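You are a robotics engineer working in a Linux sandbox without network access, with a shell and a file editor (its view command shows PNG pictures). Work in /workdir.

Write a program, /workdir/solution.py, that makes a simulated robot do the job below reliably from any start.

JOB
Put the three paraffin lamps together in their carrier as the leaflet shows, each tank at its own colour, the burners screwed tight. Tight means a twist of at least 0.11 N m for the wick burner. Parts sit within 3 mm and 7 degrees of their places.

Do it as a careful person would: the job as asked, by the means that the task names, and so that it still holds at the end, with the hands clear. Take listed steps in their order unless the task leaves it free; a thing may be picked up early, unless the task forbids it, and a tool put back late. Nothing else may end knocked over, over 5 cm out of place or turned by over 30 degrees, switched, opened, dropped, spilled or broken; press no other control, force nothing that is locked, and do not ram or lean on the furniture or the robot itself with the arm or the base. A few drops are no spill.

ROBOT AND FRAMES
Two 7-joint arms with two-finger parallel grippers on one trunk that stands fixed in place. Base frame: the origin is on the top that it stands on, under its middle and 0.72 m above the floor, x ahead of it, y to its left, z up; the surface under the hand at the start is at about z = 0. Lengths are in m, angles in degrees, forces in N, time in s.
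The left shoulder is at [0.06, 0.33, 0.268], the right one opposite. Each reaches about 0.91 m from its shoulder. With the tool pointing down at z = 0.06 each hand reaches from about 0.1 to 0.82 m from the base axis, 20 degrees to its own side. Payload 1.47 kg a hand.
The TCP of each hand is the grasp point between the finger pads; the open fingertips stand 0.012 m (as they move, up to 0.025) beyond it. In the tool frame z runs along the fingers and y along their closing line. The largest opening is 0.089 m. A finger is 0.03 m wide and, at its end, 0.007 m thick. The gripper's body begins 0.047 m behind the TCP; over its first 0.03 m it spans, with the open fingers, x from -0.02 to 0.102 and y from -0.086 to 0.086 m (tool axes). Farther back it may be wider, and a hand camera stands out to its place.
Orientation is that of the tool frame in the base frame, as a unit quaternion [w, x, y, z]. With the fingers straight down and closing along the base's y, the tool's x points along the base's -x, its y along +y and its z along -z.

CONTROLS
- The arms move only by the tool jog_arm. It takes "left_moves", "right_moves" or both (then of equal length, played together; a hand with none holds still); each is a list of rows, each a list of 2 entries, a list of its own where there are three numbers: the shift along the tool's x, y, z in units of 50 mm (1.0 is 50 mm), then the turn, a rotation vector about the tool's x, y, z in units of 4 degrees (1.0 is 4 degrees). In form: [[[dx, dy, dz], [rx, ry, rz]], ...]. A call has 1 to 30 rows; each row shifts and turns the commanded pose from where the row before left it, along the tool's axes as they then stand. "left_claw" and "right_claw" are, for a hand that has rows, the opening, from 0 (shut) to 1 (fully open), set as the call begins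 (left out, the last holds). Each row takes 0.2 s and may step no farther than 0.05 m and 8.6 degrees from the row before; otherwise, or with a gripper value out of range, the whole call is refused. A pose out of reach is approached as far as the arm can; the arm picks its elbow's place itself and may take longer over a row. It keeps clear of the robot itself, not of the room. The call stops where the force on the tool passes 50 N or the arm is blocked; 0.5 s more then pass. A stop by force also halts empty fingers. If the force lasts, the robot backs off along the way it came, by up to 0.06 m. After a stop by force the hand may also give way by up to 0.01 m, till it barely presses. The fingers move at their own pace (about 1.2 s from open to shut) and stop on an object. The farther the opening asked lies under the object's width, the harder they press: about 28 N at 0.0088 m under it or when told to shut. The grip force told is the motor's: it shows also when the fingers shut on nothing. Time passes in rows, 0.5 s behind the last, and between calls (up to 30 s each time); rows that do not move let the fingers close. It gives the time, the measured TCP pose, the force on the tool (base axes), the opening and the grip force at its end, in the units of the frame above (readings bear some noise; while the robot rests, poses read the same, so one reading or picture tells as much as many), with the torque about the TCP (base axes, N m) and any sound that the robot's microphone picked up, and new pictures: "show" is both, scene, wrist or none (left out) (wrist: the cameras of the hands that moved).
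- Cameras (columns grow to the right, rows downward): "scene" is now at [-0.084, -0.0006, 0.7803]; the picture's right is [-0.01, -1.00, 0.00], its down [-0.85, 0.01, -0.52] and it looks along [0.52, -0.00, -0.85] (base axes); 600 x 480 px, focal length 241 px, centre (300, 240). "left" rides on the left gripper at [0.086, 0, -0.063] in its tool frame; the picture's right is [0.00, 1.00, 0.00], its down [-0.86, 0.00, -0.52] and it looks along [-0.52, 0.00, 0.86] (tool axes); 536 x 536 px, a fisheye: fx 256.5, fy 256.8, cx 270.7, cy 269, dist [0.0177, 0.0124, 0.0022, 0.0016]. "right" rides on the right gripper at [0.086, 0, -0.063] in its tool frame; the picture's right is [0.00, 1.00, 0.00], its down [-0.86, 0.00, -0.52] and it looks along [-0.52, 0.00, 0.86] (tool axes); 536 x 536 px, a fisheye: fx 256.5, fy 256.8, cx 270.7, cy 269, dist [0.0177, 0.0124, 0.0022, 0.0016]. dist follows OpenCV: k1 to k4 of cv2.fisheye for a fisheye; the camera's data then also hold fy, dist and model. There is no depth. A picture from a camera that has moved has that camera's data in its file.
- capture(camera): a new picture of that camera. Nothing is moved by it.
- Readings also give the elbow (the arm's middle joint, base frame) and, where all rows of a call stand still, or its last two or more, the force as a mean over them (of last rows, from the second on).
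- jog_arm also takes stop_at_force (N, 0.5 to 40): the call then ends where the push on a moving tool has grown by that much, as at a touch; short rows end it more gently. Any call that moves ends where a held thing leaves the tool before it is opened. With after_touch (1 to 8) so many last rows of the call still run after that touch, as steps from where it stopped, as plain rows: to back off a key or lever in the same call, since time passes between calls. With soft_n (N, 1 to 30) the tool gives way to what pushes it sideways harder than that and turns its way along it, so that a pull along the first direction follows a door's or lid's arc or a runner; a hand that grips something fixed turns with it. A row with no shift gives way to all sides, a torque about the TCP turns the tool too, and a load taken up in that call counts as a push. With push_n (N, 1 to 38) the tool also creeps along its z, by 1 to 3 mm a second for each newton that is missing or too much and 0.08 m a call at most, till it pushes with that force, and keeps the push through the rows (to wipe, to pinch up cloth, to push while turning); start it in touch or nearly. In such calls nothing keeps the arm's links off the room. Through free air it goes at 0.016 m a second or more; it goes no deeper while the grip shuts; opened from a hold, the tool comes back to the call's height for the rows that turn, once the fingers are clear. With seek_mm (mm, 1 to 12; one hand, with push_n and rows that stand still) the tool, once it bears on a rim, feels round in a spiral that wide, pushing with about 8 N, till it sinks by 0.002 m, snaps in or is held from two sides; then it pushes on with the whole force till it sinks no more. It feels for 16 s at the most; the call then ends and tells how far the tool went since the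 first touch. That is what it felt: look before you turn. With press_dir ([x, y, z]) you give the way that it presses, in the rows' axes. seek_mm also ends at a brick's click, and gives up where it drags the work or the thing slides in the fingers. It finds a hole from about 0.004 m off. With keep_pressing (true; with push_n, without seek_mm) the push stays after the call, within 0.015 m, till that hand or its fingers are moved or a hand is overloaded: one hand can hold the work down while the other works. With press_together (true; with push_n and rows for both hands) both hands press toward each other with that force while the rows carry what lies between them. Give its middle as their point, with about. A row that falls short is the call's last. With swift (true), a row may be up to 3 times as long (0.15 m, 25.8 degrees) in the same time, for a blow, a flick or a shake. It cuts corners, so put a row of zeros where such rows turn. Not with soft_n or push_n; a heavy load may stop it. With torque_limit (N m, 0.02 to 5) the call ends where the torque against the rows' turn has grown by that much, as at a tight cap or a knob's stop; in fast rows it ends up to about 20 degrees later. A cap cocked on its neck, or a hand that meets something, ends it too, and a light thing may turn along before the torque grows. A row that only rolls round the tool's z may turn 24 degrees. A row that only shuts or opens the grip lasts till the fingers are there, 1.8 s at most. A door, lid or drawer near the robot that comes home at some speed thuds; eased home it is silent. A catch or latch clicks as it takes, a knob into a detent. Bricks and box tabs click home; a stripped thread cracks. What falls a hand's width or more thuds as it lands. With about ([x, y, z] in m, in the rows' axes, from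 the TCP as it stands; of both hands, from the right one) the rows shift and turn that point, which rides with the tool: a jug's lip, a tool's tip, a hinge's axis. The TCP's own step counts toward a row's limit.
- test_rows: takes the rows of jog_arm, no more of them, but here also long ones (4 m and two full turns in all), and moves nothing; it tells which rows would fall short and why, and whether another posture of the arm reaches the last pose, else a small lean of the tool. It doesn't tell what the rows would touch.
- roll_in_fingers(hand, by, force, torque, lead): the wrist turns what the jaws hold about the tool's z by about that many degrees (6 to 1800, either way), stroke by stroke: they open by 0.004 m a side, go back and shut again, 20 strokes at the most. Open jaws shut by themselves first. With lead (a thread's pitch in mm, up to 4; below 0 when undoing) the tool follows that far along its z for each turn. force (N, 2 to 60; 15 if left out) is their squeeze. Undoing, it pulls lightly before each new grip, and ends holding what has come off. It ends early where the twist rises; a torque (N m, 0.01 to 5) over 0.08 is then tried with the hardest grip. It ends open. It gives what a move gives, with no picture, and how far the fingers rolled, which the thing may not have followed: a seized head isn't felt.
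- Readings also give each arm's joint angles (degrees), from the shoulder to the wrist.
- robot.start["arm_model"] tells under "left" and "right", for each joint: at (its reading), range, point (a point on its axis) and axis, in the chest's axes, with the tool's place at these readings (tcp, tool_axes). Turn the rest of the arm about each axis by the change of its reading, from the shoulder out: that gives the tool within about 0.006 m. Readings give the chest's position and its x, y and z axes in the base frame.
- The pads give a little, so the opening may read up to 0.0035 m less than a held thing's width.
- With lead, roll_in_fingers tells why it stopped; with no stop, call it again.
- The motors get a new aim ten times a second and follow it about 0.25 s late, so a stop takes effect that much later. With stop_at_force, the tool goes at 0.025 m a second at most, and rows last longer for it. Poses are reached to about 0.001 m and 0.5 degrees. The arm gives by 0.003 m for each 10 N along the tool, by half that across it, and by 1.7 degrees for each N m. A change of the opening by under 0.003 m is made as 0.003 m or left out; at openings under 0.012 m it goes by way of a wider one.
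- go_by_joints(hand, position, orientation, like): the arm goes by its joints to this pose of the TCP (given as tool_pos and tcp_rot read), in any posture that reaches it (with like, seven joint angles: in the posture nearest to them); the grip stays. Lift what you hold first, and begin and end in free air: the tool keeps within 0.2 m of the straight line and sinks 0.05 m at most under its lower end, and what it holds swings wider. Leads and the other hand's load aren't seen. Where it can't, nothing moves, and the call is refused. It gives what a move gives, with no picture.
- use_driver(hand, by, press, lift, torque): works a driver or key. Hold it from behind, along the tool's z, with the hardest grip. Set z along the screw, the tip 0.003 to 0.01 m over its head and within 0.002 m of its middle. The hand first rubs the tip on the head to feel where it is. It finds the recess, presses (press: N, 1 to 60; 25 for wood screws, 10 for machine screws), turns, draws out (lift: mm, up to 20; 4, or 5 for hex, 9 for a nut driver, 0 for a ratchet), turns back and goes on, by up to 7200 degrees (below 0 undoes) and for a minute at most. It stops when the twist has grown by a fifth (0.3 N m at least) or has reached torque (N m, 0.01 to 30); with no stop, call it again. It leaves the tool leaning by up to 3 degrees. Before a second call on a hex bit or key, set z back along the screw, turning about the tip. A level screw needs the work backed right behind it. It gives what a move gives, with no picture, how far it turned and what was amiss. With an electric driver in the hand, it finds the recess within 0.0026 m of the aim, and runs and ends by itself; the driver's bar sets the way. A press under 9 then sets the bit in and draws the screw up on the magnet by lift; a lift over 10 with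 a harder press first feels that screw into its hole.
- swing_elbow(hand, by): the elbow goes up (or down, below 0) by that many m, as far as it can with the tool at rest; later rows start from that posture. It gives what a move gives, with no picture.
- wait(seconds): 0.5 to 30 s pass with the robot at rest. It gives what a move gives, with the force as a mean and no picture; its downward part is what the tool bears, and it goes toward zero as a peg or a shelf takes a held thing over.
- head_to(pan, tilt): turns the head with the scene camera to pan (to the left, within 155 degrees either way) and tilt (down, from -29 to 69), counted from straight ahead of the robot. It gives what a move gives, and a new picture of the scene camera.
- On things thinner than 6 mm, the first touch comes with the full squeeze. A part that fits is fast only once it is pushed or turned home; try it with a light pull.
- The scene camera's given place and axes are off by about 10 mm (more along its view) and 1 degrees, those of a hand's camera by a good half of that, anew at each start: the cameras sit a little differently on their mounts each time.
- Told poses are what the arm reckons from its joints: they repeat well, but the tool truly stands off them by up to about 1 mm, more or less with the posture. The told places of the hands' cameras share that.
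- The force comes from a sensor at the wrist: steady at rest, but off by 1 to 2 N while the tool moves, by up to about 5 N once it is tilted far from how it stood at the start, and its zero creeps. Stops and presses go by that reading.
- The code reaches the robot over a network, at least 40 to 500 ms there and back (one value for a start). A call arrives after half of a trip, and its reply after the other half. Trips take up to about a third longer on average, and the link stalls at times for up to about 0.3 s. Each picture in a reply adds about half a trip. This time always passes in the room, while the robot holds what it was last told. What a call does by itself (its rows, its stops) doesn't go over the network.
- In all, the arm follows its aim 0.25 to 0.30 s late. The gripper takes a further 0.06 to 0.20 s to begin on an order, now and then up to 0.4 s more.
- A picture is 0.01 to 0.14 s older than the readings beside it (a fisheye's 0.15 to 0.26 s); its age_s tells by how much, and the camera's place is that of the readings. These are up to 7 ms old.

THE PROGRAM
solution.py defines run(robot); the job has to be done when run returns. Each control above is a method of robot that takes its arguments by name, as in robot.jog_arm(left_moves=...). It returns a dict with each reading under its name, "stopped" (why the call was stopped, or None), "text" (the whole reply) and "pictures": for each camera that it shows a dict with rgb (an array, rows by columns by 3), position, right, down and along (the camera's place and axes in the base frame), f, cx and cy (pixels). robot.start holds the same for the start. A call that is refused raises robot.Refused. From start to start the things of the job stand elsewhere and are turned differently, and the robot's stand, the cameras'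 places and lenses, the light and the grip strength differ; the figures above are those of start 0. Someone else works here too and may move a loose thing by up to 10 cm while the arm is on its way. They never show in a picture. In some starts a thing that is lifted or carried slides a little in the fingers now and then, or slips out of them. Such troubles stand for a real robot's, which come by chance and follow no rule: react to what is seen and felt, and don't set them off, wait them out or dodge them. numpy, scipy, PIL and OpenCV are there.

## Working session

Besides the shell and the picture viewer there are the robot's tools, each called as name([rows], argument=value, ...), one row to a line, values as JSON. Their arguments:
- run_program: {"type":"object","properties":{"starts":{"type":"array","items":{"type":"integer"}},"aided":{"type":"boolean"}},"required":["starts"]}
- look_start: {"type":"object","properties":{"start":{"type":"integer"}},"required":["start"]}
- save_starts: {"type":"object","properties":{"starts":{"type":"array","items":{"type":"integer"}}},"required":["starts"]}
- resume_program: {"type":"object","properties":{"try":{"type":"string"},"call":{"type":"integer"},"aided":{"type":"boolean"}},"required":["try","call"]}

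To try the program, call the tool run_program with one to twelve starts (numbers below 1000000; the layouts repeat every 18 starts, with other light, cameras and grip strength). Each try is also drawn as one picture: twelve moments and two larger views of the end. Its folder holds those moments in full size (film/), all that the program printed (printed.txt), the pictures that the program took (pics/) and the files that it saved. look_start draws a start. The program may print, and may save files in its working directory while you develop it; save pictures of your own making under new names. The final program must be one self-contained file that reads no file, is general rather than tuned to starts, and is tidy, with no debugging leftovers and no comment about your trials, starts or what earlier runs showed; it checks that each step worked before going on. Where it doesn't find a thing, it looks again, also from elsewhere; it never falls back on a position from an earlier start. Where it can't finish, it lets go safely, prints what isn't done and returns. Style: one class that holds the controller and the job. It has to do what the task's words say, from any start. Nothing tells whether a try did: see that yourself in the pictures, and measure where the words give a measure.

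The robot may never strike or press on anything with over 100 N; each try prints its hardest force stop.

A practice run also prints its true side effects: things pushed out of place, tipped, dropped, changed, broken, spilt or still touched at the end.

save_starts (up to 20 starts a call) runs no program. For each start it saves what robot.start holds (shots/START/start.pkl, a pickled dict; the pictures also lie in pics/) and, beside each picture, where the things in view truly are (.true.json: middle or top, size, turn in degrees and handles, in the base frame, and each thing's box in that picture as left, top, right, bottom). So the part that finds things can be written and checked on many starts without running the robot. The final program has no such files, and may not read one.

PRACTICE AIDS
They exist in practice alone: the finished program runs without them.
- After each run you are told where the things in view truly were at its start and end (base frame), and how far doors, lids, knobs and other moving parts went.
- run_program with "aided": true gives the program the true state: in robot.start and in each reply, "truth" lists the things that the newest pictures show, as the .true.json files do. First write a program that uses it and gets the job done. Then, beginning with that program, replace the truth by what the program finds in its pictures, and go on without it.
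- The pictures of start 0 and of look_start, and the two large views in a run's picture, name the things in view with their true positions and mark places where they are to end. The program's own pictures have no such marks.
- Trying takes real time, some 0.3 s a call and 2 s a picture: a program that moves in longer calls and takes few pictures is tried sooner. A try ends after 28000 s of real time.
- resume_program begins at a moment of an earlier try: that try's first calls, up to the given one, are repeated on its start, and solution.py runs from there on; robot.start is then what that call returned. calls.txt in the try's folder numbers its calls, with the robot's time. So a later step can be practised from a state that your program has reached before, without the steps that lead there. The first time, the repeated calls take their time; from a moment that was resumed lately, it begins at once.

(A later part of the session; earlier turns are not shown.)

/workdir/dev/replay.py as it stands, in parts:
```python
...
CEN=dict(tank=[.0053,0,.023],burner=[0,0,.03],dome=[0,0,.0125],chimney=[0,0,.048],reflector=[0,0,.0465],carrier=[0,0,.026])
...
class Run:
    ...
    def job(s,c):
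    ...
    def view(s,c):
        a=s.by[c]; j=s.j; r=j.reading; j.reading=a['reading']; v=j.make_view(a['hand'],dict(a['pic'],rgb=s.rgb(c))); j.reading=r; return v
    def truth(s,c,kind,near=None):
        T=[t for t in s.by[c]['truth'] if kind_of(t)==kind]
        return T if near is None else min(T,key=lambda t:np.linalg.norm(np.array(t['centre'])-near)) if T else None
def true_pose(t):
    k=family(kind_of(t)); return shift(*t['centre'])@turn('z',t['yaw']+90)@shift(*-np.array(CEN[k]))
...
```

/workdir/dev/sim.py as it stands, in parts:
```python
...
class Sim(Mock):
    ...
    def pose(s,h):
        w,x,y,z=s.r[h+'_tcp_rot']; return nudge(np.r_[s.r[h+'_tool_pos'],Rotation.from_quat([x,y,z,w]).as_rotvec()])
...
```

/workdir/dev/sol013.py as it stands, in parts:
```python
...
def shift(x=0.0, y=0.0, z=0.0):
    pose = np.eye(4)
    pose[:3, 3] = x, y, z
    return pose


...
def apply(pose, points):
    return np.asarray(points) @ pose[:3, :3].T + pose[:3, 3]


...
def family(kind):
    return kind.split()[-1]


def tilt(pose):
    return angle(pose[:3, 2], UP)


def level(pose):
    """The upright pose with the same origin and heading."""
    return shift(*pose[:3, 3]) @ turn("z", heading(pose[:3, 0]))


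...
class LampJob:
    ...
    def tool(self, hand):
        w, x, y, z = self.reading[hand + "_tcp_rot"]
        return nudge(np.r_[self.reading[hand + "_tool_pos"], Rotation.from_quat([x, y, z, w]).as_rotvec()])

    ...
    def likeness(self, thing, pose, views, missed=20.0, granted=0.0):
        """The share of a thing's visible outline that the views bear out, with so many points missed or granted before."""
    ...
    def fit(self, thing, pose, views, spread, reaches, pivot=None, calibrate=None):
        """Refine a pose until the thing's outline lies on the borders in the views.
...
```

```bash
cd /workdir; export OMP_NUM_THREADS=1 OPENBLAS_NUM_THREADS=1; cat > dev/ev_base.py <<'E'
exec(open('/workdir/dev/replay.py').read())
S={}
for d in sorted(glob.glob('runs/013_start*')):
    R=Run(d[5:])
    for a in R.snaps:
        if 'insert' not in a['stack'] or 'search' in a['stack']: continue
        h=a['hand']
        if not a['held'][h]: continue
        k=family(a['things'][a['held'][h][0]]['kind'])
        if k=='tank' or d[-2:] in('36','40','52') and k=='burner': continue
        j=R.job(a['call']); v=R.view(a['call']); at=j.held[h].pose[:3,3]
        tank=min([t for t in j.things if 'tank' in t.kind],key=lambda t:np.linalg.norm(t.pose[:2,3]-at[:2]))
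        T=true_pose(R.truth(a['call'],tank.kind,at)); ax=T[:2,3]
        if k!='burner':
            b=min([t for t in j.things if t.kind=='burner'],key=lambda t:np.linalg.norm(t.pose[:2,3]-at[:2])); tb=R.truth(a['call'],'burner',b.pose[:3,3]); S.setdefault('b-t',[]).append(tb['centre'][:2]-ax); ax=(ax+tb['centre'][:2])/2
        F=level(v.tool)[:2,:2]
        S.setdefault(k+' prior',[]).append((tank.pose[:2,3]-ax)@F)
        for s in (2,0.7):
            P=j.fit(tank,tank.pose,[v],[s,s,.05,.01,.01,1],(5,3,2,1.5,1,1)); S.setdefault(k+' tank%g'%s,[]).append((P[:2,3]-ax)@F)
        if k!='burner':
            P=j.fit(b,b.pose,[v],[2,2,.05,.01,.01,.01],(5,3,2,1.5,1,1)); S.setdefault(k+' burner',[]).append((P[:2,3]-ax)@F)
for k,v in S.items():
    v=np.array(v)*1e3; print(k.ljust(18),len(v),'mean',v.mean(0).round(2),'sd',v.std(0).round(2),'max',np.abs(v).max(0).round(1))
E
cat > dev/ev_held.py <<'E'
exec(open('/workdir/dev/replay.py').read())
S={}
for d in sorted(glob.glob('runs/013_start*')):
    R=Run(d[5:]); prev=None
    for a in R.snaps:
        h=a['hand']; ok=a['held'][h] and ('insert' in a['stack'] or 'put_down' in a['stack']) and 'search' not in a['stack']; first=ok and not prev; prev=ok
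        if not first: continue
        j=R.job(a['call']); v=R.view(a['call']); part=j.held[h]; k=family(part.kind); P0=v.tool@part.grip; part.pose=P0
        if k=='reflector': continue
        t=R.truth(a['call'],part.kind,P0[:3,3])
        if t is None: continue
        err=lambda P:((apply(P,CEN[k])-t['centre'])@v.tool[:3,:3])*1e3
        e0=err(P0)
        if np.abs(e0).max()>10 or abs(t['tilt']-tilt(P0))>3: continue
        slid=np.abs(e0).max()>2.8; out=[]
        S.setdefault((k,slid,'prior'),[]).append(e0)
        for name,sp in (('now',[.5,.3,1.5,.05,.4,.3]),('1',[1,.3,1.5,.05,.4,.3]),('loose',[3,.3,3,.05,.4,.3])):
            P=j.fit(part,P0,[v],sp,(6,4,3,2,1.5,1),v.tool@shift(z=.015)); S.setdefault((k,slid,name),[]).append(err(P)); out.append((err(P).round(1),round(j.likeness(part,P,[v]),2)))
        if slid or np.abs(out[2][0]).max()>2: print(d[-2:],a['call'],k,e0.round(1),*out)
for k in sorted(S):
    v=np.array(S[k]); print(str(k).ljust(34),len(v),'mean',v.mean(0).round(2),'sd',v.std(0).round(2))
E
(python dev/ev_base.py > /tmp/b.txt &) ; python dev/ev_held.py | sed 's/array//g; s/np.float64//g; s/np.//g'; sleep 5; cat /tmp/b.txt
```

```text
36 83 tank [ 0.7  0.  -5.8] (([ 1.1,  0.3, -0.6]), (0.5)) (([ 1.5,  0.3, -0.9]), (0.47)) (([ 1.1,  0.3, -0.2]), (0.52))
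39 63 tank [-1.1 -0.5 -5.8] (([-0.6, -0.4, -0.6]), (0.38)) (([-0. , -0.4, -0.9]), (0.37)) (([-0.3, -0.4, -0.2]), (0.44))
39 79 tank [ 0.   0.2 -4. ] (([ 0.2,  0.2, -0. ]), (0.59)) (([ 0.4,  0.2, -0.1]), (0.58)) (([-0. ,  0.2,  0.3]), (0.62))
39 138 burner [-6.1  0.1 -0.3] (([-5.8,  0.1,  3.3]), (0.21)) (([-5. ,  0.1,  2.9]), (0.23)) (([-1.2,  0.1,  0.9]), (0.46))
49 79 tank [ 0.8 -0.4 -5.3] (([ 1.1, -0.3, -0.4]), (0.52)) (([ 1.4, -0.3, -0.7]), (0.48)) (([ 1.1, -0.3, -0.2]), (0.55))
51 85 tank [-1.6 -0.2 -5.3] (([-0.7,  0. , -0.4]), (0.43)) (([ 0.2, -0. , -1.2]), (0.47)) (([ 0.3,  0. , -0.8]), (0.49))
52 61 tank [ 0.2  0.8 -3.3] (([ 0.3,  0.7, -0.4]), (0.4)) (([ 0.4,  0.7, -0.5]), (0.4)) (([-0.2,  0.7,  0.2]), (0.44))
('burner', False_, '1')         38 mean [-0.39  0.19 -0.01] sd [0.56 0.43 0.49]
('burner', False_, 'loose')     38 mean [-0.59  0.19  0.18] sd [0.54 0.43 0.52]
('burner', False_, 'now')       38 mean [-0.36  0.19 -0.03] sd [0.63 0.43 0.5 ]
('burner', False_, 'prior')     38 mean [-0.35  0.16 -0.16] sd [0.66 0.43 0.65]
('burner', True_, '1')          1 mean [-4.99  0.09  2.87] sd [0. 0. 0.]
('burner', True_, 'loose')      1 mean [-1.24  0.06  0.91] sd [0. 0. 0.]
('burner', True_, 'now')        1 mean [-5.8   0.08  3.26] sd [0. 0. 0.]
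('burner', True_, 'prior')      1 mean [-6.09  0.08 -0.29] sd [0. 0. 0.]
('chimney', False_, '1')        10 mean [ 0.09 -0.17 -0.21] sd [0.84 0.21 0.73]
('chimney', False_, 'loose')    10 mean [ 0.28 -0.17 -0.41] sd [0.8  0.2  0.69]
('chimney', False_, 'now')      10 mean [ 0.08 -0.17 -0.2 ] sd [0.95 0.21 0.84]
('chimney', False_, 'prior')    10 mean [ 0.07 -0.15 -0.02] sd [1.02 0.23 1.05]
('dome', False_, '1')           24 mean [-0.   -0.08 -0.21] sd [0.8  0.48 0.52]
('dome', False_, 'loose')       24 mean [-0.09 -0.08 -0.17] sd [0.74 0.48 0.46]
('dome', False_, 'now')         24 mean [ 0.07 -0.08 -0.26] sd [0.86 0.48 0.57]
('dome', False_, 'prior')       24 mean [ 0.1  -0.09  0.05] sd [0.9  0.48 0.58]
('tank', False_, '1')           30 mean [-0.01  0.11  0.01] sd [0.56 0.48 0.46]
('tank', False_, 'loose')       30 mean [ 0.09  0.11 -0.1 ] sd [0.58 0.48 0.47]
('tank', False_, 'now')         30 mean [-0.07  0.11  0.06] sd [0.61 0.48 0.51]
('tank', False_, 'prior')       30 mean [-0.12  0.04  0.33] sd [0.67 0.53 0.44]
('tank', True_, '1')            6 mean [ 0.64  0.07 -0.72] sd [0.59 0.36 0.34]
('tank', True_, 'loose')        6 mean [ 0.33  0.09 -0.15] sd [0.57 0.36 0.36]
('tank', True_, 'now')          6 mean [ 0.23  0.07 -0.42] sd [0.73 0.36 0.2 ]
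('tank', True_, 'prior')        6 mean [-0.15 -0.02 -4.93] sd [0.88 0.41 0.93]
burner prior       26 mean [ 0.1  -0.22] sd [0.66 0.48] max [1.3 1.2]
burner tank2       26 mean [ 0.2  -0.12] sd [0.68 0.42] max [1.3 1. ]
burner tank0.7     26 mean [ 0.15 -0.18] sd [0.63 0.4 ] max [1.3 0.8]
b-t                48 mean [0.17 0.1 ] sd [0.33 0.18] max [0.7 0.9]
dome prior         18 mean [-0.44  0.06] sd [0.72 0.62] max [1.5 1. ]
dome tank2         18 mean [-0.29  0.07] sd [0.65 0.7 ] max [1.4 1.3]
dome tank0.7       18 mean [-0.45  0.04] sd [0.67 0.62] max [1.5 1.1]
dome burner        18 mean [-0.06 -0.18] sd [0.42 0.7 ] max [0.7 1.5]
reflector prior    17 mean [-0.59  0.29] sd [0.92 0.35] max [1.5 0.8]
reflector tank2    17 mean [-0.6   0.32] sd [0.78 0.47] max [1.5 1. ]
reflector tank0.7  17 mean [-0.62  0.3 ] sd [0.88 0.36] max [1.5 0.9]
reflector burner   17 mean [-0.49  0.09] sd [0.66 0.75] max [1.9 1.4]
chimney prior      13 mean [ 0.46 -0.46] sd [0.45 0.36] max [1.6 0.9]
chimney tank2      13 mean [ 0.56 -0.13] sd [0.37 0.44] max [1.2 0.9]
chimney tank0.7    13 mean [ 0.48 -0.4 ] sd [0.43 0.36] max [1.6 0.9]
chimney burner     13 mean [-0.74 -1.14] sd [1.37 0.93] max [3.1 2.4]
```

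```bash
cd /workdir; wc -l src/*.py dev/*.py; cat src/a_head.py src/b_shapes.py
```

```text
   136 src/a_head.py
   245 src/b_shapes.py
   296 src/c_motion.py
   208 src/d_vision.py
   426 src/e_job.py
    45 dev/ba.py
   128 dev/base.py
     3 dev/cal0.py
    26 dev/calall.py
    22 dev/carve1.py
    42 dev/colours.py
    19 dev/crops.py
    11 dev/curt.py
     7 dev/data.py
    31 dev/dplan.py
    15 dev/dplan2.py
    22 dev/draw.py
    23 dev/ev_base.py
    21 dev/ev_held.py
    37 dev/ex1.py
    25 dev/ex2.py
    16 dev/ex3.py
    21 dev/ex4.py
    29 dev/ex5.py
    12 dev/g1.py
    11 dev/g2.py
    14 dev/g3.py
    10 dev/g4.py
    42 dev/geo.py
    26 dev/kin.py
    18 dev/m1.py
    46 dev/m2.py
    13 dev/m3.py
    18 dev/m4.py
    15 dev/mkworld.py
    19 dev/mock.py
    18 dev/p1.py
    17 dev/p2.py
    13 dev/p3.py
    39 dev/pv.py
    10 dev/refl1.py
    48 dev/replay.py
    53 dev/shapefit.py
    16 dev/sheet.py
   114 dev/sim.py
     3 dev/simlog.py
  1401 dev/sol013.py
    21 dev/stats.py
    18 dev/t_carve.py
    50 dev/t_collect.py
    13 dev/t_curt.py
    90 dev/t_job.py
    26 dev/t_log.py
    16 dev/t_probe.py
    23 dev/tclose.py
    40 dev/tplan.py
    26 dev/tpres.py
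    14 dev/truth.py
    29 dev/tsurvey.py
     7 dev/v.py
  4203 total
"""Assemble three paraffin lamps in their carrier with two arms and their wrist cameras.

Poses are 4 x 4 matrices in the base frame, lengths are in metres and angles in radians unless
a name says otherwise. A part's frame has its origin in the middle of its foot and z along its axis.
"""
import functools
import itertools
import math
from types import SimpleNamespace as Record

import cv2
import numpy as np
from scipy import ndimage
from scipy.sparse.csgraph import dijkstra
from scipy.spatial import ConvexHull, cKDTree
from scipy.spatial.transform import Rotation

HANDS = ("left", "right")
OTHER = {"left": "right", "right": "left"}
FULL_OPENING = 0.089
PARKED = np.radians([90, -8, -88, 68, 0, 110])
UP = np.array([0.0, 0.0, 1.0])
DOWNWARD = np.diag([-1.0, 1.0, -1.0, 1.0])
CAMERA_MOUNT = np.array([[0, -0.8556, -0.5176, 0.0864], [1, 0, 0, 0], [0, -0.5176, 0.8556, -0.0632], [0, 0, 0, 1]])


def shift(x=0.0, y=0.0, z=0.0):
    pose = np.eye(4)
    pose[:3, 3] = x, y, z
    return pose


def turn(axis, degrees):
    pose = np.eye(4)
    pose[:3, :3] = Rotation.from_euler(axis, degrees, degrees=True).as_matrix()
    return pose


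def nudge(step):
    """The pose made of a shift and a rotation vector."""
    pose = shift(*step[:3])
    pose[:3, :3] = Rotation.from_rotvec(step[3:6]).as_matrix()
    return pose


def invert(pose):
    return np.linalg.inv(pose)


def apply(pose, points):
    return np.asarray(points) @ pose[:3, :3].T + pose[:3, 3]


def unit(vectors):
    return vectors / np.maximum(np.linalg.norm(vectors, axis=-1, keepdims=True), 1e-12)


def angle(a, b):
    """Degrees between two directions."""
    return np.degrees(np.arccos(np.clip(np.sum(unit(a) * unit(b), -1), -1, 1)))


def heading(vector):
    return math.degrees(math.atan2(vector[1], vector[0]))


def blend(start, end, share):
    """The pose part way along the straight line and the shortest turn between two poses."""
    pose = start @ nudge(np.r_[0, 0, 0, share * Rotation.from_matrix(start[:3, :3].T @ end[:3, :3]).as_rotvec()])
    pose[:3, 3] += share * (end[:3, 3] - start[:3, 3])
    return pose


def box(x, y, z, colour=None, bevel=0.0):
    """A box between the given limits."""
    low, high = np.array([x, y, z], float).T
    half = (high - low) / 2
    corners = [signs * (half - bevel * cut) for signs in itertools.product((-1, 1), repeat=3) for cut in 1 - np.eye(3)]
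    return Record(pose=shift(*(low + high) / 2), half=half, round=False, colour=colour, corners=np.array(corners))


def rod(profile, colour=None):
    """A body turned about the z axis from pairs of radius and height."""
    radii, heights = np.array(profile, float).T
    middle, around = (heights[0] + heights[-1]) / 2, np.linspace(0, 2 * np.pi, 28, endpoint=False)
    corners = [(1.004 * r * math.cos(a), 1.004 * r * math.sin(a), z - middle) for r, z in profile for a in around]
    return Record(pose=shift(z=middle), half=np.array([radii.max(), radii.max(), heights[-1] - middle]), round=True,
                  colour=colour, corners=np.array(corners))


def tube(radius, z0, z1, colour=None):
    return rod([(radius, z0), (radius, z1)], colour)


def placed(pose, solids):
    return [Record(**{**vars(solid), "pose": pose @ solid.pose}) for solid in solids]


def distance(points, solids, limit=0.1):
    """Signed distance from points to the nearest solid, not told beyond the limit."""
    flat = points.reshape(-1, 3)
    best = np.full(len(flat), float(limit))
    low, high = flat.min(0), flat.max(0)
    for solid in solids:
        axes, middle = solid.pose[:3, :3], solid.pose[:3, 3]
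        reach = np.abs(axes) @ solid.half + limit
        if np.any(middle - reach > high) or np.any(middle + reach < low):
            continue
        near = np.flatnonzero(np.abs(flat[:, 2] - middle[2]) < reach[2])
        local = np.abs((flat[near] - middle) @ axes)
        if solid.round:
            local[:, 0], local[:, 1] = np.hypot(local[:, 0], local[:, 1]), -1.0
        local -= solid.half
        gap = np.linalg.norm(np.maximum(local, 0), axis=1) + np.minimum(local.max(1, initial=-1), 0)
        best[near] = np.minimum(best[near], gap)
    return best.reshape(points.shape[:-1])


def fingertip(opening):
    """How far the fingertips stand beyond the TCP at this opening."""
    return math.sqrt(0.055 ** 2 - (0.035465 - (FULL_OPENING - opening) / 2) ** 2) - 0.030


def gripper_balls(opening):
    """Rows of x, y, z and radius that fill the gripper, in the tool frame."""
    tip, half, wide = fingertip(opening), opening / 2, 0.0563 + 0.356 * opening
    side = [(x, half + 0.0035, tip - z, 0.0035)
            for x in (-0.0125, -0.006, 0, 0.006, 0.0125) for z in (0.0035, 0.011, 0.019, 0.027, 0.035)]
    side += [(x, half + 0.0065, tip - z, 0.006) for x in (-0.004, 0.004) for z in (0.015, 0.025, 0.035)]
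    side += [(0, y, z, 0.015) for y, z in np.linspace((half + 0.007, tip - 0.052), (wide - 0.014, -0.058), 3)]
    side += [(0.006, 0.028, z, 0.031) for z in (-0.076, -0.1, -0.125)]
    side += [(-0.032, 0.015, -0.1, 0.028), (0, 0.045, -0.16, 0.016)]
    middle = [(0.006, 0, -0.076, 0.029), (0, 0, -0.15, 0.047), (0.093, 0, -0.072, 0.022), (0.093, 0, -0.085, 0.022),
              (0.068, 0, -0.1, 0.012), (0.048, 0, -0.113, 0.012)]
    side = np.array(side)
    return np.vstack([side, side * [1, -1, 1, 1], middle])


PAINTS = ("red", "green", "blue")
COLOURS = (*PAINTS, "brass", "copper", "black", "white", "board", "glass", "rim", None)
POCKETS = {"red": 0.096, "green": 0.0, "blue": -0.096}
SLOTS = (-0.088, 0.0, 0.088)
SHAPES = {
    **{paint + " tank": [
        box((-0.0267, 0.0267), (-0.0267, 0.0267), (0, 0.04), paint, 0.0023), tube(0.012, 0.04, 0.046, "brass"),
        tube(0.0075, 0.046, 0.0461, "black"), box((0.027, 0.0374), (-0.0098, 0.0098), (0.02, 0.04), "brass"),
        box((0.0292, 0.0348), (-0.0052, 0.0052), (0.04, 0.0401), "black")] for paint in PAINTS},
    "burner": [tube(0.0027, 0, 0.0203, "white"), tube(0.0065, 0.0203, 0.027, "brass"), tube(0.0119, 0.027, 0.035, "brass"),
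               tube(0.0211, 0.035, 0.0464, "brass"), tube(0.004, 0.0464, 0.057, "brass"), tube(0.0031, 0.057, 0.06, "black")],
    "dome": [rod([(0.0131, 0), (0.0131, 0.0194), (0.0088, 0.0251)], "copper"), tube(0.0056, 0.0251, 0.0252, "black")],
    "reflector": [box((-0.0008, 0.0008), (-0.0049, 0.0049), (0, 0.042), "brass"),
                  *placed(shift(z=0.0665) @ turn("y", 90), [tube(0.0261, -0.0015, 0.0015), tube(0.0264, 0, 0.0001, "rim")])],
    "chimney": [rod([(0.0182, 0), (0.0187, 0.011)], "glass"),
                rod([(0.0187, 0.011), (0.022, 0.025), (0.0228, 0.035), (0.0223, 0.041), (0.02, 0.051), (0.0156, 0.066)], "glass"),
                rod([(0.0156, 0.066), (0.0148, 0.096)], "glass"), tube(0.0136, 0.096, 0.0961, "rim")],
    "carrier": [box((-0.05, 0.05), (-0.15, 0.15), (0, 0.0283)),
                *[box((-0.03, 0.03), (y - 0.004, y + 0.004), (0.028, 0.052)) for y in (-0.141, 0.141)],
                *[box((-0.0484, -0.0372), (y - 0.029, y + 0.029), (0.0283, 0.0285), paint) for paint, y in POCKETS.items()]],
    "leaflet": [box((0, 0.195), (-0.21, 0.21), (0, 0.001), "white"),
                *placed(turn("y", 29), [box((0, 0.002), (-0.21, 0.21), (0, 0.305), "white"),
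                                        box((0.002, 0.06), (-0.2, 0.2), (0.04, 0.26))])],
    "rack": [box((-0.128, 0.128), (-0.051, 0.153), (0, 0.008), "board"), box((-0.12, 0.12), (-0.02, 0.02), (0, 0.038)),
             *[solid for x in SLOTS for solid in placed(shift(x), [tube(0.007, 0.038, 0.0381, "black")])]],
    "rail": [box((-0.127, 0.127), (-0.029, 0.173), (0, 0.008), "board"), box((-0.121, 0.121), (-0.016, 0.016), (0, 0.025))],
    "room": [box((-2, 2), (-2, 2), (-1, 0)), box((-2, 2), (-1, -0.62), (0, 0.25)), box((-2, 2), (-1, -0.595), (0.222, 0.25)),
             box((-2, 2), (-1, -0.635), (0, 0.6)), box((-2, 2), (-1, -0.665), (0, 2)),
             box((-2, -0.42), (-1, -0.5), (0, 2)), box((0.5, 2), (-1, -0.5), (0, 2))],
    "stand": [tube(0.055, 0, 0.1), box((-0.12, 0.088), (-0.04, 0.04), (0.08, 0.125)),
              box((-0.25, -0.04), (-0.08, 0.08), (0.68, 0.9)),
              *placed(shift(0.005, 0, 0.11) @ turn("y", -13), [tube(0.03, 0, 0.7)]),
              *[solid for y in (-0.33, 0.33) for solid in placed(shift(0.06, y), [
                  tube(0.066, 0, 0.012), tube(0.048, 0, 0.15), box((-0.11, 0), (-0.03, 0.03), (0, 0.06))])]],
}
# The colour and blob size by which a part is spotted, the height of its middle, the tilts at which it can come to rest,
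# and the likeness that is enough to believe in it.
LOOKS = {
    **{paint + " tank": Record(colour=paint, size=0.022, middle=0.022, tilts=(0, 90), enough=0.5) for paint in PAINTS},
    "burner": Record(colour="brass", size=0.013, middle=0.04, tilts=(0, 62, 148), enough=0.32),
    "dome": Record(colour="copper", size=0.009, middle=0.012, tilts=(0, 90, 180), enough=0.5),
    "chimney": Record(colour="glass", size=0.012, middle=0.04, tilts=(0, 98), enough=0.42),
    "reflector": Record(colour="white", size=0.018, middle=0.0665, tilts=(90,), enough=0.3),
}
# The steps in the leaflet's order. A part is held at a height on its axis, across one of its sides (spin, offset, width).
# Its seat is given on its base; it enters that by so much, and is pushed with so many newtons till the slack or less is left.
STEPS = {
    "tank": Record(sides=((0, 0, 0.0541), (90, 0.005, 0.0641)), spins=2, height=0.029,
                   base="carrier", seat=shift(-0.0045, 0, 0.014), entry=0.0145, push=12, slack=0.005),
    "burner": Record(sides=((0, 0, 0.0422),), spins=18, height=0.042,
                     base="tank", seat=shift(z=0.019), entry=0.027, push=5, slack=0.012),
    "dome": Record(sides=((0, 0, 0.0269),), spins=18, height=0.0185,
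                   base="burner", seat=shift(z=0.038), entry=0.022, push=4, slack=0.004),
    "reflector": Record(sides=((90, 0, 0.003),), spins=2, height=0.068,
                        base="tank", seat=shift(0.032, 0, 0.022), entry=0.018, push=5, slack=0.008),
    "chimney": Record(sides=((0, 0, 0.0296),), spins=18, height=0.083,
                      base="burner", seat=shift(z=0.038), entry=0.025, push=4, slack=0.004),
}
HOVER = 0.06
SPARE = 0.01
TIGHTENING = 0.16
CELL = 0.004
FLOOR_PLAN = np.stack(np.meshgrid(np.arange(-0.16, 0.8, CELL), np.arange(-0.84, 0.84, CELL), indexing="ij"), -1)


@functools.cache
def mesh(kind):
    """Face planes of a shape's convex pieces, and points along their edges with the two faces that meet there."""
    planes, starts, rows = [], [], []
    for solid in SHAPES[kind]:
        hull = ConvexHull(apply(solid.pose, solid.corners))
        faces, index = np.unique(hull.equations.round(7), axis=0, return_inverse=True)
        starts.append(len(planes))
        planes.extend(faces)
        spacing = max(0.002, solid.half.max() / 20)
        for face, (corners, neighbours) in enumerate(zip(hull.simplices, hull.neighbors)):
            for k, neighbour in enumerate(neighbours):
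                if solid.colour and index[face] < index[neighbour]:
                    a, b = hull.points[np.delete(corners, k)]
                    count = max(round(np.linalg.norm(b - a) / spacing), int(solid.round))
                    rows += [(*(a + (b - a) * (i + 0.5) / count), *(b - a), *solid.pose[:3, 3], starts[-1] + index[face],
                              starts[-1] + index[neighbour], COLOURS.index(solid.colour)) for i in range(count)]
    rows, corners = np.reshape(rows, (-1, 12)), np.vstack([apply(s.pose, s.corners) for s in SHAPES[kind]])
    return Record(planes=np.array(planes), starts=starts, colours=np.array([COLOURS.index(s.colour) for s in SHAPES[kind]]),
                  points=rows[:, :3], along=rows[:, 3:6], middles=rows[:, 6:9], faces=rows[:, 9:11].astype(int),
                  colour=rows[:, 11].astype(int), corners=corners, radius=np.linalg.norm(corners, axis=1).max())


def depths(kind, eye, rays):
    """How far rays from the eye run before they enter each piece of a shape, all in the shape's frame."""
    shape = mesh(kind)
    toward = rays @ shape.planes[:, :3].T + 1e-12
    reach = -(shape.planes[:, :3] @ eye + shape.planes[:, 3]) / toward
    enter = np.maximum.reduceat(np.where(toward < 0, reach, 0), shape.starts, 1)
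    leave = np.minimum.reduceat(np.where(toward > 0, reach, np.inf), shape.starts, 1)
    return np.where(enter < leave, enter, np.inf)


def outline(kind, eye):
    """Points of a shape's colour borders as seen from the eye, with their outward directions and colours."""
    shape = mesh(kind)
    facing = (shape.planes[:, :3] @ eye + shape.planes[:, 3] > 0)[shape.faces]
    on = facing[:, 0] != facing[:, 1]
    points, colours = shape.points[on], shape.colour[on]
    outward = unit(np.cross(points - eye, shape.along[on]))
    outward *= np.sign(np.sum(outward * (points - shape.middles[on]), 1, keepdims=True))
    beside = depths(kind, eye, unit(points + 0.0004 * outward - eye))
    nearest = beside.min(1)
    merged = np.isfinite(nearest) & (shape.colours[beside.argmin(1)] == colours)
    keep = ~merged & (nearest > np.linalg.norm(points - eye, axis=1) - 0.001)
    untinted = np.where(colours == COLOURS.index("glass"), 0.0027, 0)[:, None]
    return (points - untinted * outward)[keep], outward[keep], colours[keep]


def project(view, points):
    """Pixels at which a fisheye view shows these points."""
    local = (np.asarray(points) - view.pose[:3, 3]) @ view.pose[:3, :3]
    radius = np.hypot(local[..., 0], local[..., 1])
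    off_axis = np.minimum(np.arctan2(radius, local[..., 2]), 1.6)
    bent = off_axis * np.polyval(view.lens, off_axis ** 2)
    return local[..., :2] * (bent / np.maximum(radius, 1e-12))[..., None] * view.focal + view.centre


def sample(image, pixels):
    """Interpolated values of an image at a two-dimensional array of pixels."""
    return cv2.remap(image, pixels.astype(np.float32), None, cv2.INTER_LINEAR) / np.float32(255)


def ramp(values, low, high):
    return np.clip((values - low) / (high - low), 0, 1)


def colour_maps(rgb):
    """How much each pixel looks like each of the COLOURS."""
    soft = cv2.GaussianBlur(rgb.astype(np.float32), (0, 0), 0.7)
    red, green, blue = np.log(soft + 8).transpose(2, 0, 1)
    u, v, light = red - green, green - blue, soft.max(2)
    cool, hue = -u - 0.5 * v, cv2.GaussianBlur(ramp(0.5 * v - u, -0.2, 0.2), (0, 0), 1)
    maps = {
        "red": ramp(u - 1.4 * np.maximum(v, 0), 0.2, 0.6),
        "green": ramp(np.minimum(-u, 3 * v), 0, 0.35),
        "blue": ramp(-v - 0.3 * u, -0.04, 0.3),
        "brass": np.maximum(ramp(v - 0.3 * np.maximum(u - 0.3, 0), 0.34, 0.7),
                            ramp(v - u, 0.13, 0.3) * ramp(u, -0.08, 0) * ramp(light, 130, 190)),
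        "copper": ramp(np.minimum(np.minimum(u - 0.1, 1.6 * v), u - 0.5 * v + 0.15), 0.2, 0.5),
        "black": ramp(light, 100, 30),
        "white": ramp(cool, -0.2, -0.05) * ramp(light, 40, 80),
        "board": 1 - hue,
        "glass": hue,
        "rim": ramp(cv2.morphologyEx(cool, cv2.MORPH_TOPHAT, np.ones((9, 9), np.uint8)), 0.02, 0.3) * ramp(light, 30, 60),
    }
    return np.array([255 * maps[colour] for colour in COLOURS[:-1]], np.uint8)


def find_borders(view, points, outward, colours, reach):
    """Look across each outline point, as far as the reach, for the border of its colour.

    Gives the outward offsets in pixels, how clear each border is, and the metres that a pixel spans there.
    """
    pixel = np.linalg.norm(points - view.pose[:3, 3], axis=1) / view.focal[0]
    span = int(2 * max(reach / pixel.mean(), 1.5))
    steps = np.arange(-span - 8, span + 9) / 2
    at = project(view, points)
    across = at[:, None] + steps[:, None] * (project(view, points + outward * pixel[:, None]) - at)[:, None]
    height, width = view.rgb.shape[:2]
    level = sample(view.maps.reshape(-1, width), np.clip(across, 0, height - 1) + np.outer(colours, [0, height])[:, None])
    rgb = sample(view.rgb, across)
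    sharp = np.linalg.norm(rgb[:, 6:-10] - rgb[:, 10:-6], axis=2)
    drop = np.maximum(level[:, 4:-12], level[:, 6:-10]) - np.minimum(level[:, 10:-6], level[:, 12:-4])
    clear = ramp(drop, 0, np.where(colours == COLOURS.index("board"), 0.12, 0.6)[:, None])
    response = clear * sharp / (sharp + 0.5)
    faint, line = colours == COLOURS.index("glass"), colours == COLOURS.index("rim")
    response[faint] = np.maximum(level[faint, :-16] - level[faint, 16:], 0)
    response[line] = level[line, 8:-8]
    clear[faint], clear[line] = ramp(response[faint], 0, 0.12), ramp(response[line], 0, 0.25)
    steps, rows = steps[8:-8], np.arange(len(points))
    peak = (response * (1 - 2 * (steps / span) ** 2)).argmax(1)
    weights = np.maximum(response - 0.5 * response[rows, peak, None], 0) * (np.abs(steps - steps[peak, None]) < 2.1)
    return weights @ steps / (weights.sum(1) + 1e-9), clear[rows, peak], pixel


def peaks(score, count, apart):
    """The highest cells of a score over the floor plan, as rows of x and y."""
    tops = np.argwhere((score == ndimage.maximum_filter(score, int(2 * apart / CELL) + 1)) & (score > 0))
    return FLOOR_PLAN[tuple(tops[np.argsort(-score[tuple(tops.T)])[:count]].T)]


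def patch_mean(plan, x, y, yaw):
    """For each cell of a plan, its mean over a rectangle that is given in a frame turned by the yaw."""
    size = int(1.5 * np.abs([x, y]).max() / CELL)
    cells = np.stack(np.meshgrid(*[np.arange(-size, size + 1) * CELL] * 2, indexing="ij"), -1) @ turn("z", yaw)[:2, :2]
    inside = np.all((cells >= [x[0], y[0]]) & (cells <= [x[1], y[1]]), 2)
    return cv2.filter2D(plan, -1, inside / inside.sum(), borderType=cv2.BORDER_CONSTANT)


def resting_poses(kind, spot, ground):
    """Ways in which a part may stand or lie with its middle over a spot."""
    look, square = LOOKS[kind], kind.endswith("tank")
    for lean in look.tilts:
        for yaw in range(0, 360, 30 if square or lean % 180 else 360):
            for spin in (90, 180, 270) if square and lean else (0,):
                pose = shift(*spot) @ turn("z", yaw) @ turn("y", lean) @ turn("z", spin) @ shift(z=-look.middle)
                yield shift(z=ground - apply(pose, mesh(kind).corners)[:, 2].min()) @ pose


def middle(part):
    return apply(part.pose, UP * LOOKS[part.kind].middle)


def family(kind):
    return kind.split()[-1]


def tilt(pose):
    return angle(pose[:3, 2], UP)


def level(pose):
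    """The upright pose with the same origin and heading."""
    return shift(*pose[:3, 3]) @ turn("z", heading(pose[:3, 0]))


def spins(kind):
    """Turns about its axis under which a part fits its seat alike."""
    count = 1 if family(kind) == "tank" else STEPS[kind].spins
    return [turn("z", 360 * i / count) for i in range(count)]


def is_at(part, pose, reach=0.003, degrees=7.0):
    offset = invert(pose) @ part.pose
    facing = {"tank": offset[0, 0], "reflector": abs(offset[0, 0])}.get(family(part.kind), 1)
    return np.linalg.norm(offset[:3, 3]) < reach and min(offset[2, 2], facing) > math.cos(math.radians(degrees))


def grips(kind, side, pitch, depth=0.008, aside=0.0):
    """Tool poses, in a part's frame, that hold it across a side, so deep between the fingers and so far off their middle."""
    step, (spin, offset, width) = STEPS[family(kind)], side
    return [shift(offset, 0, step.height) @ turn("z", spin + 360 * i / step.spins) @ DOWNWARD @ turn("y", pitch)
            @ shift(aside, 0, depth - fingertip(width)) for i in range(step.spins)]


class Stuck(Exception):
    """The job can't go on."""
```

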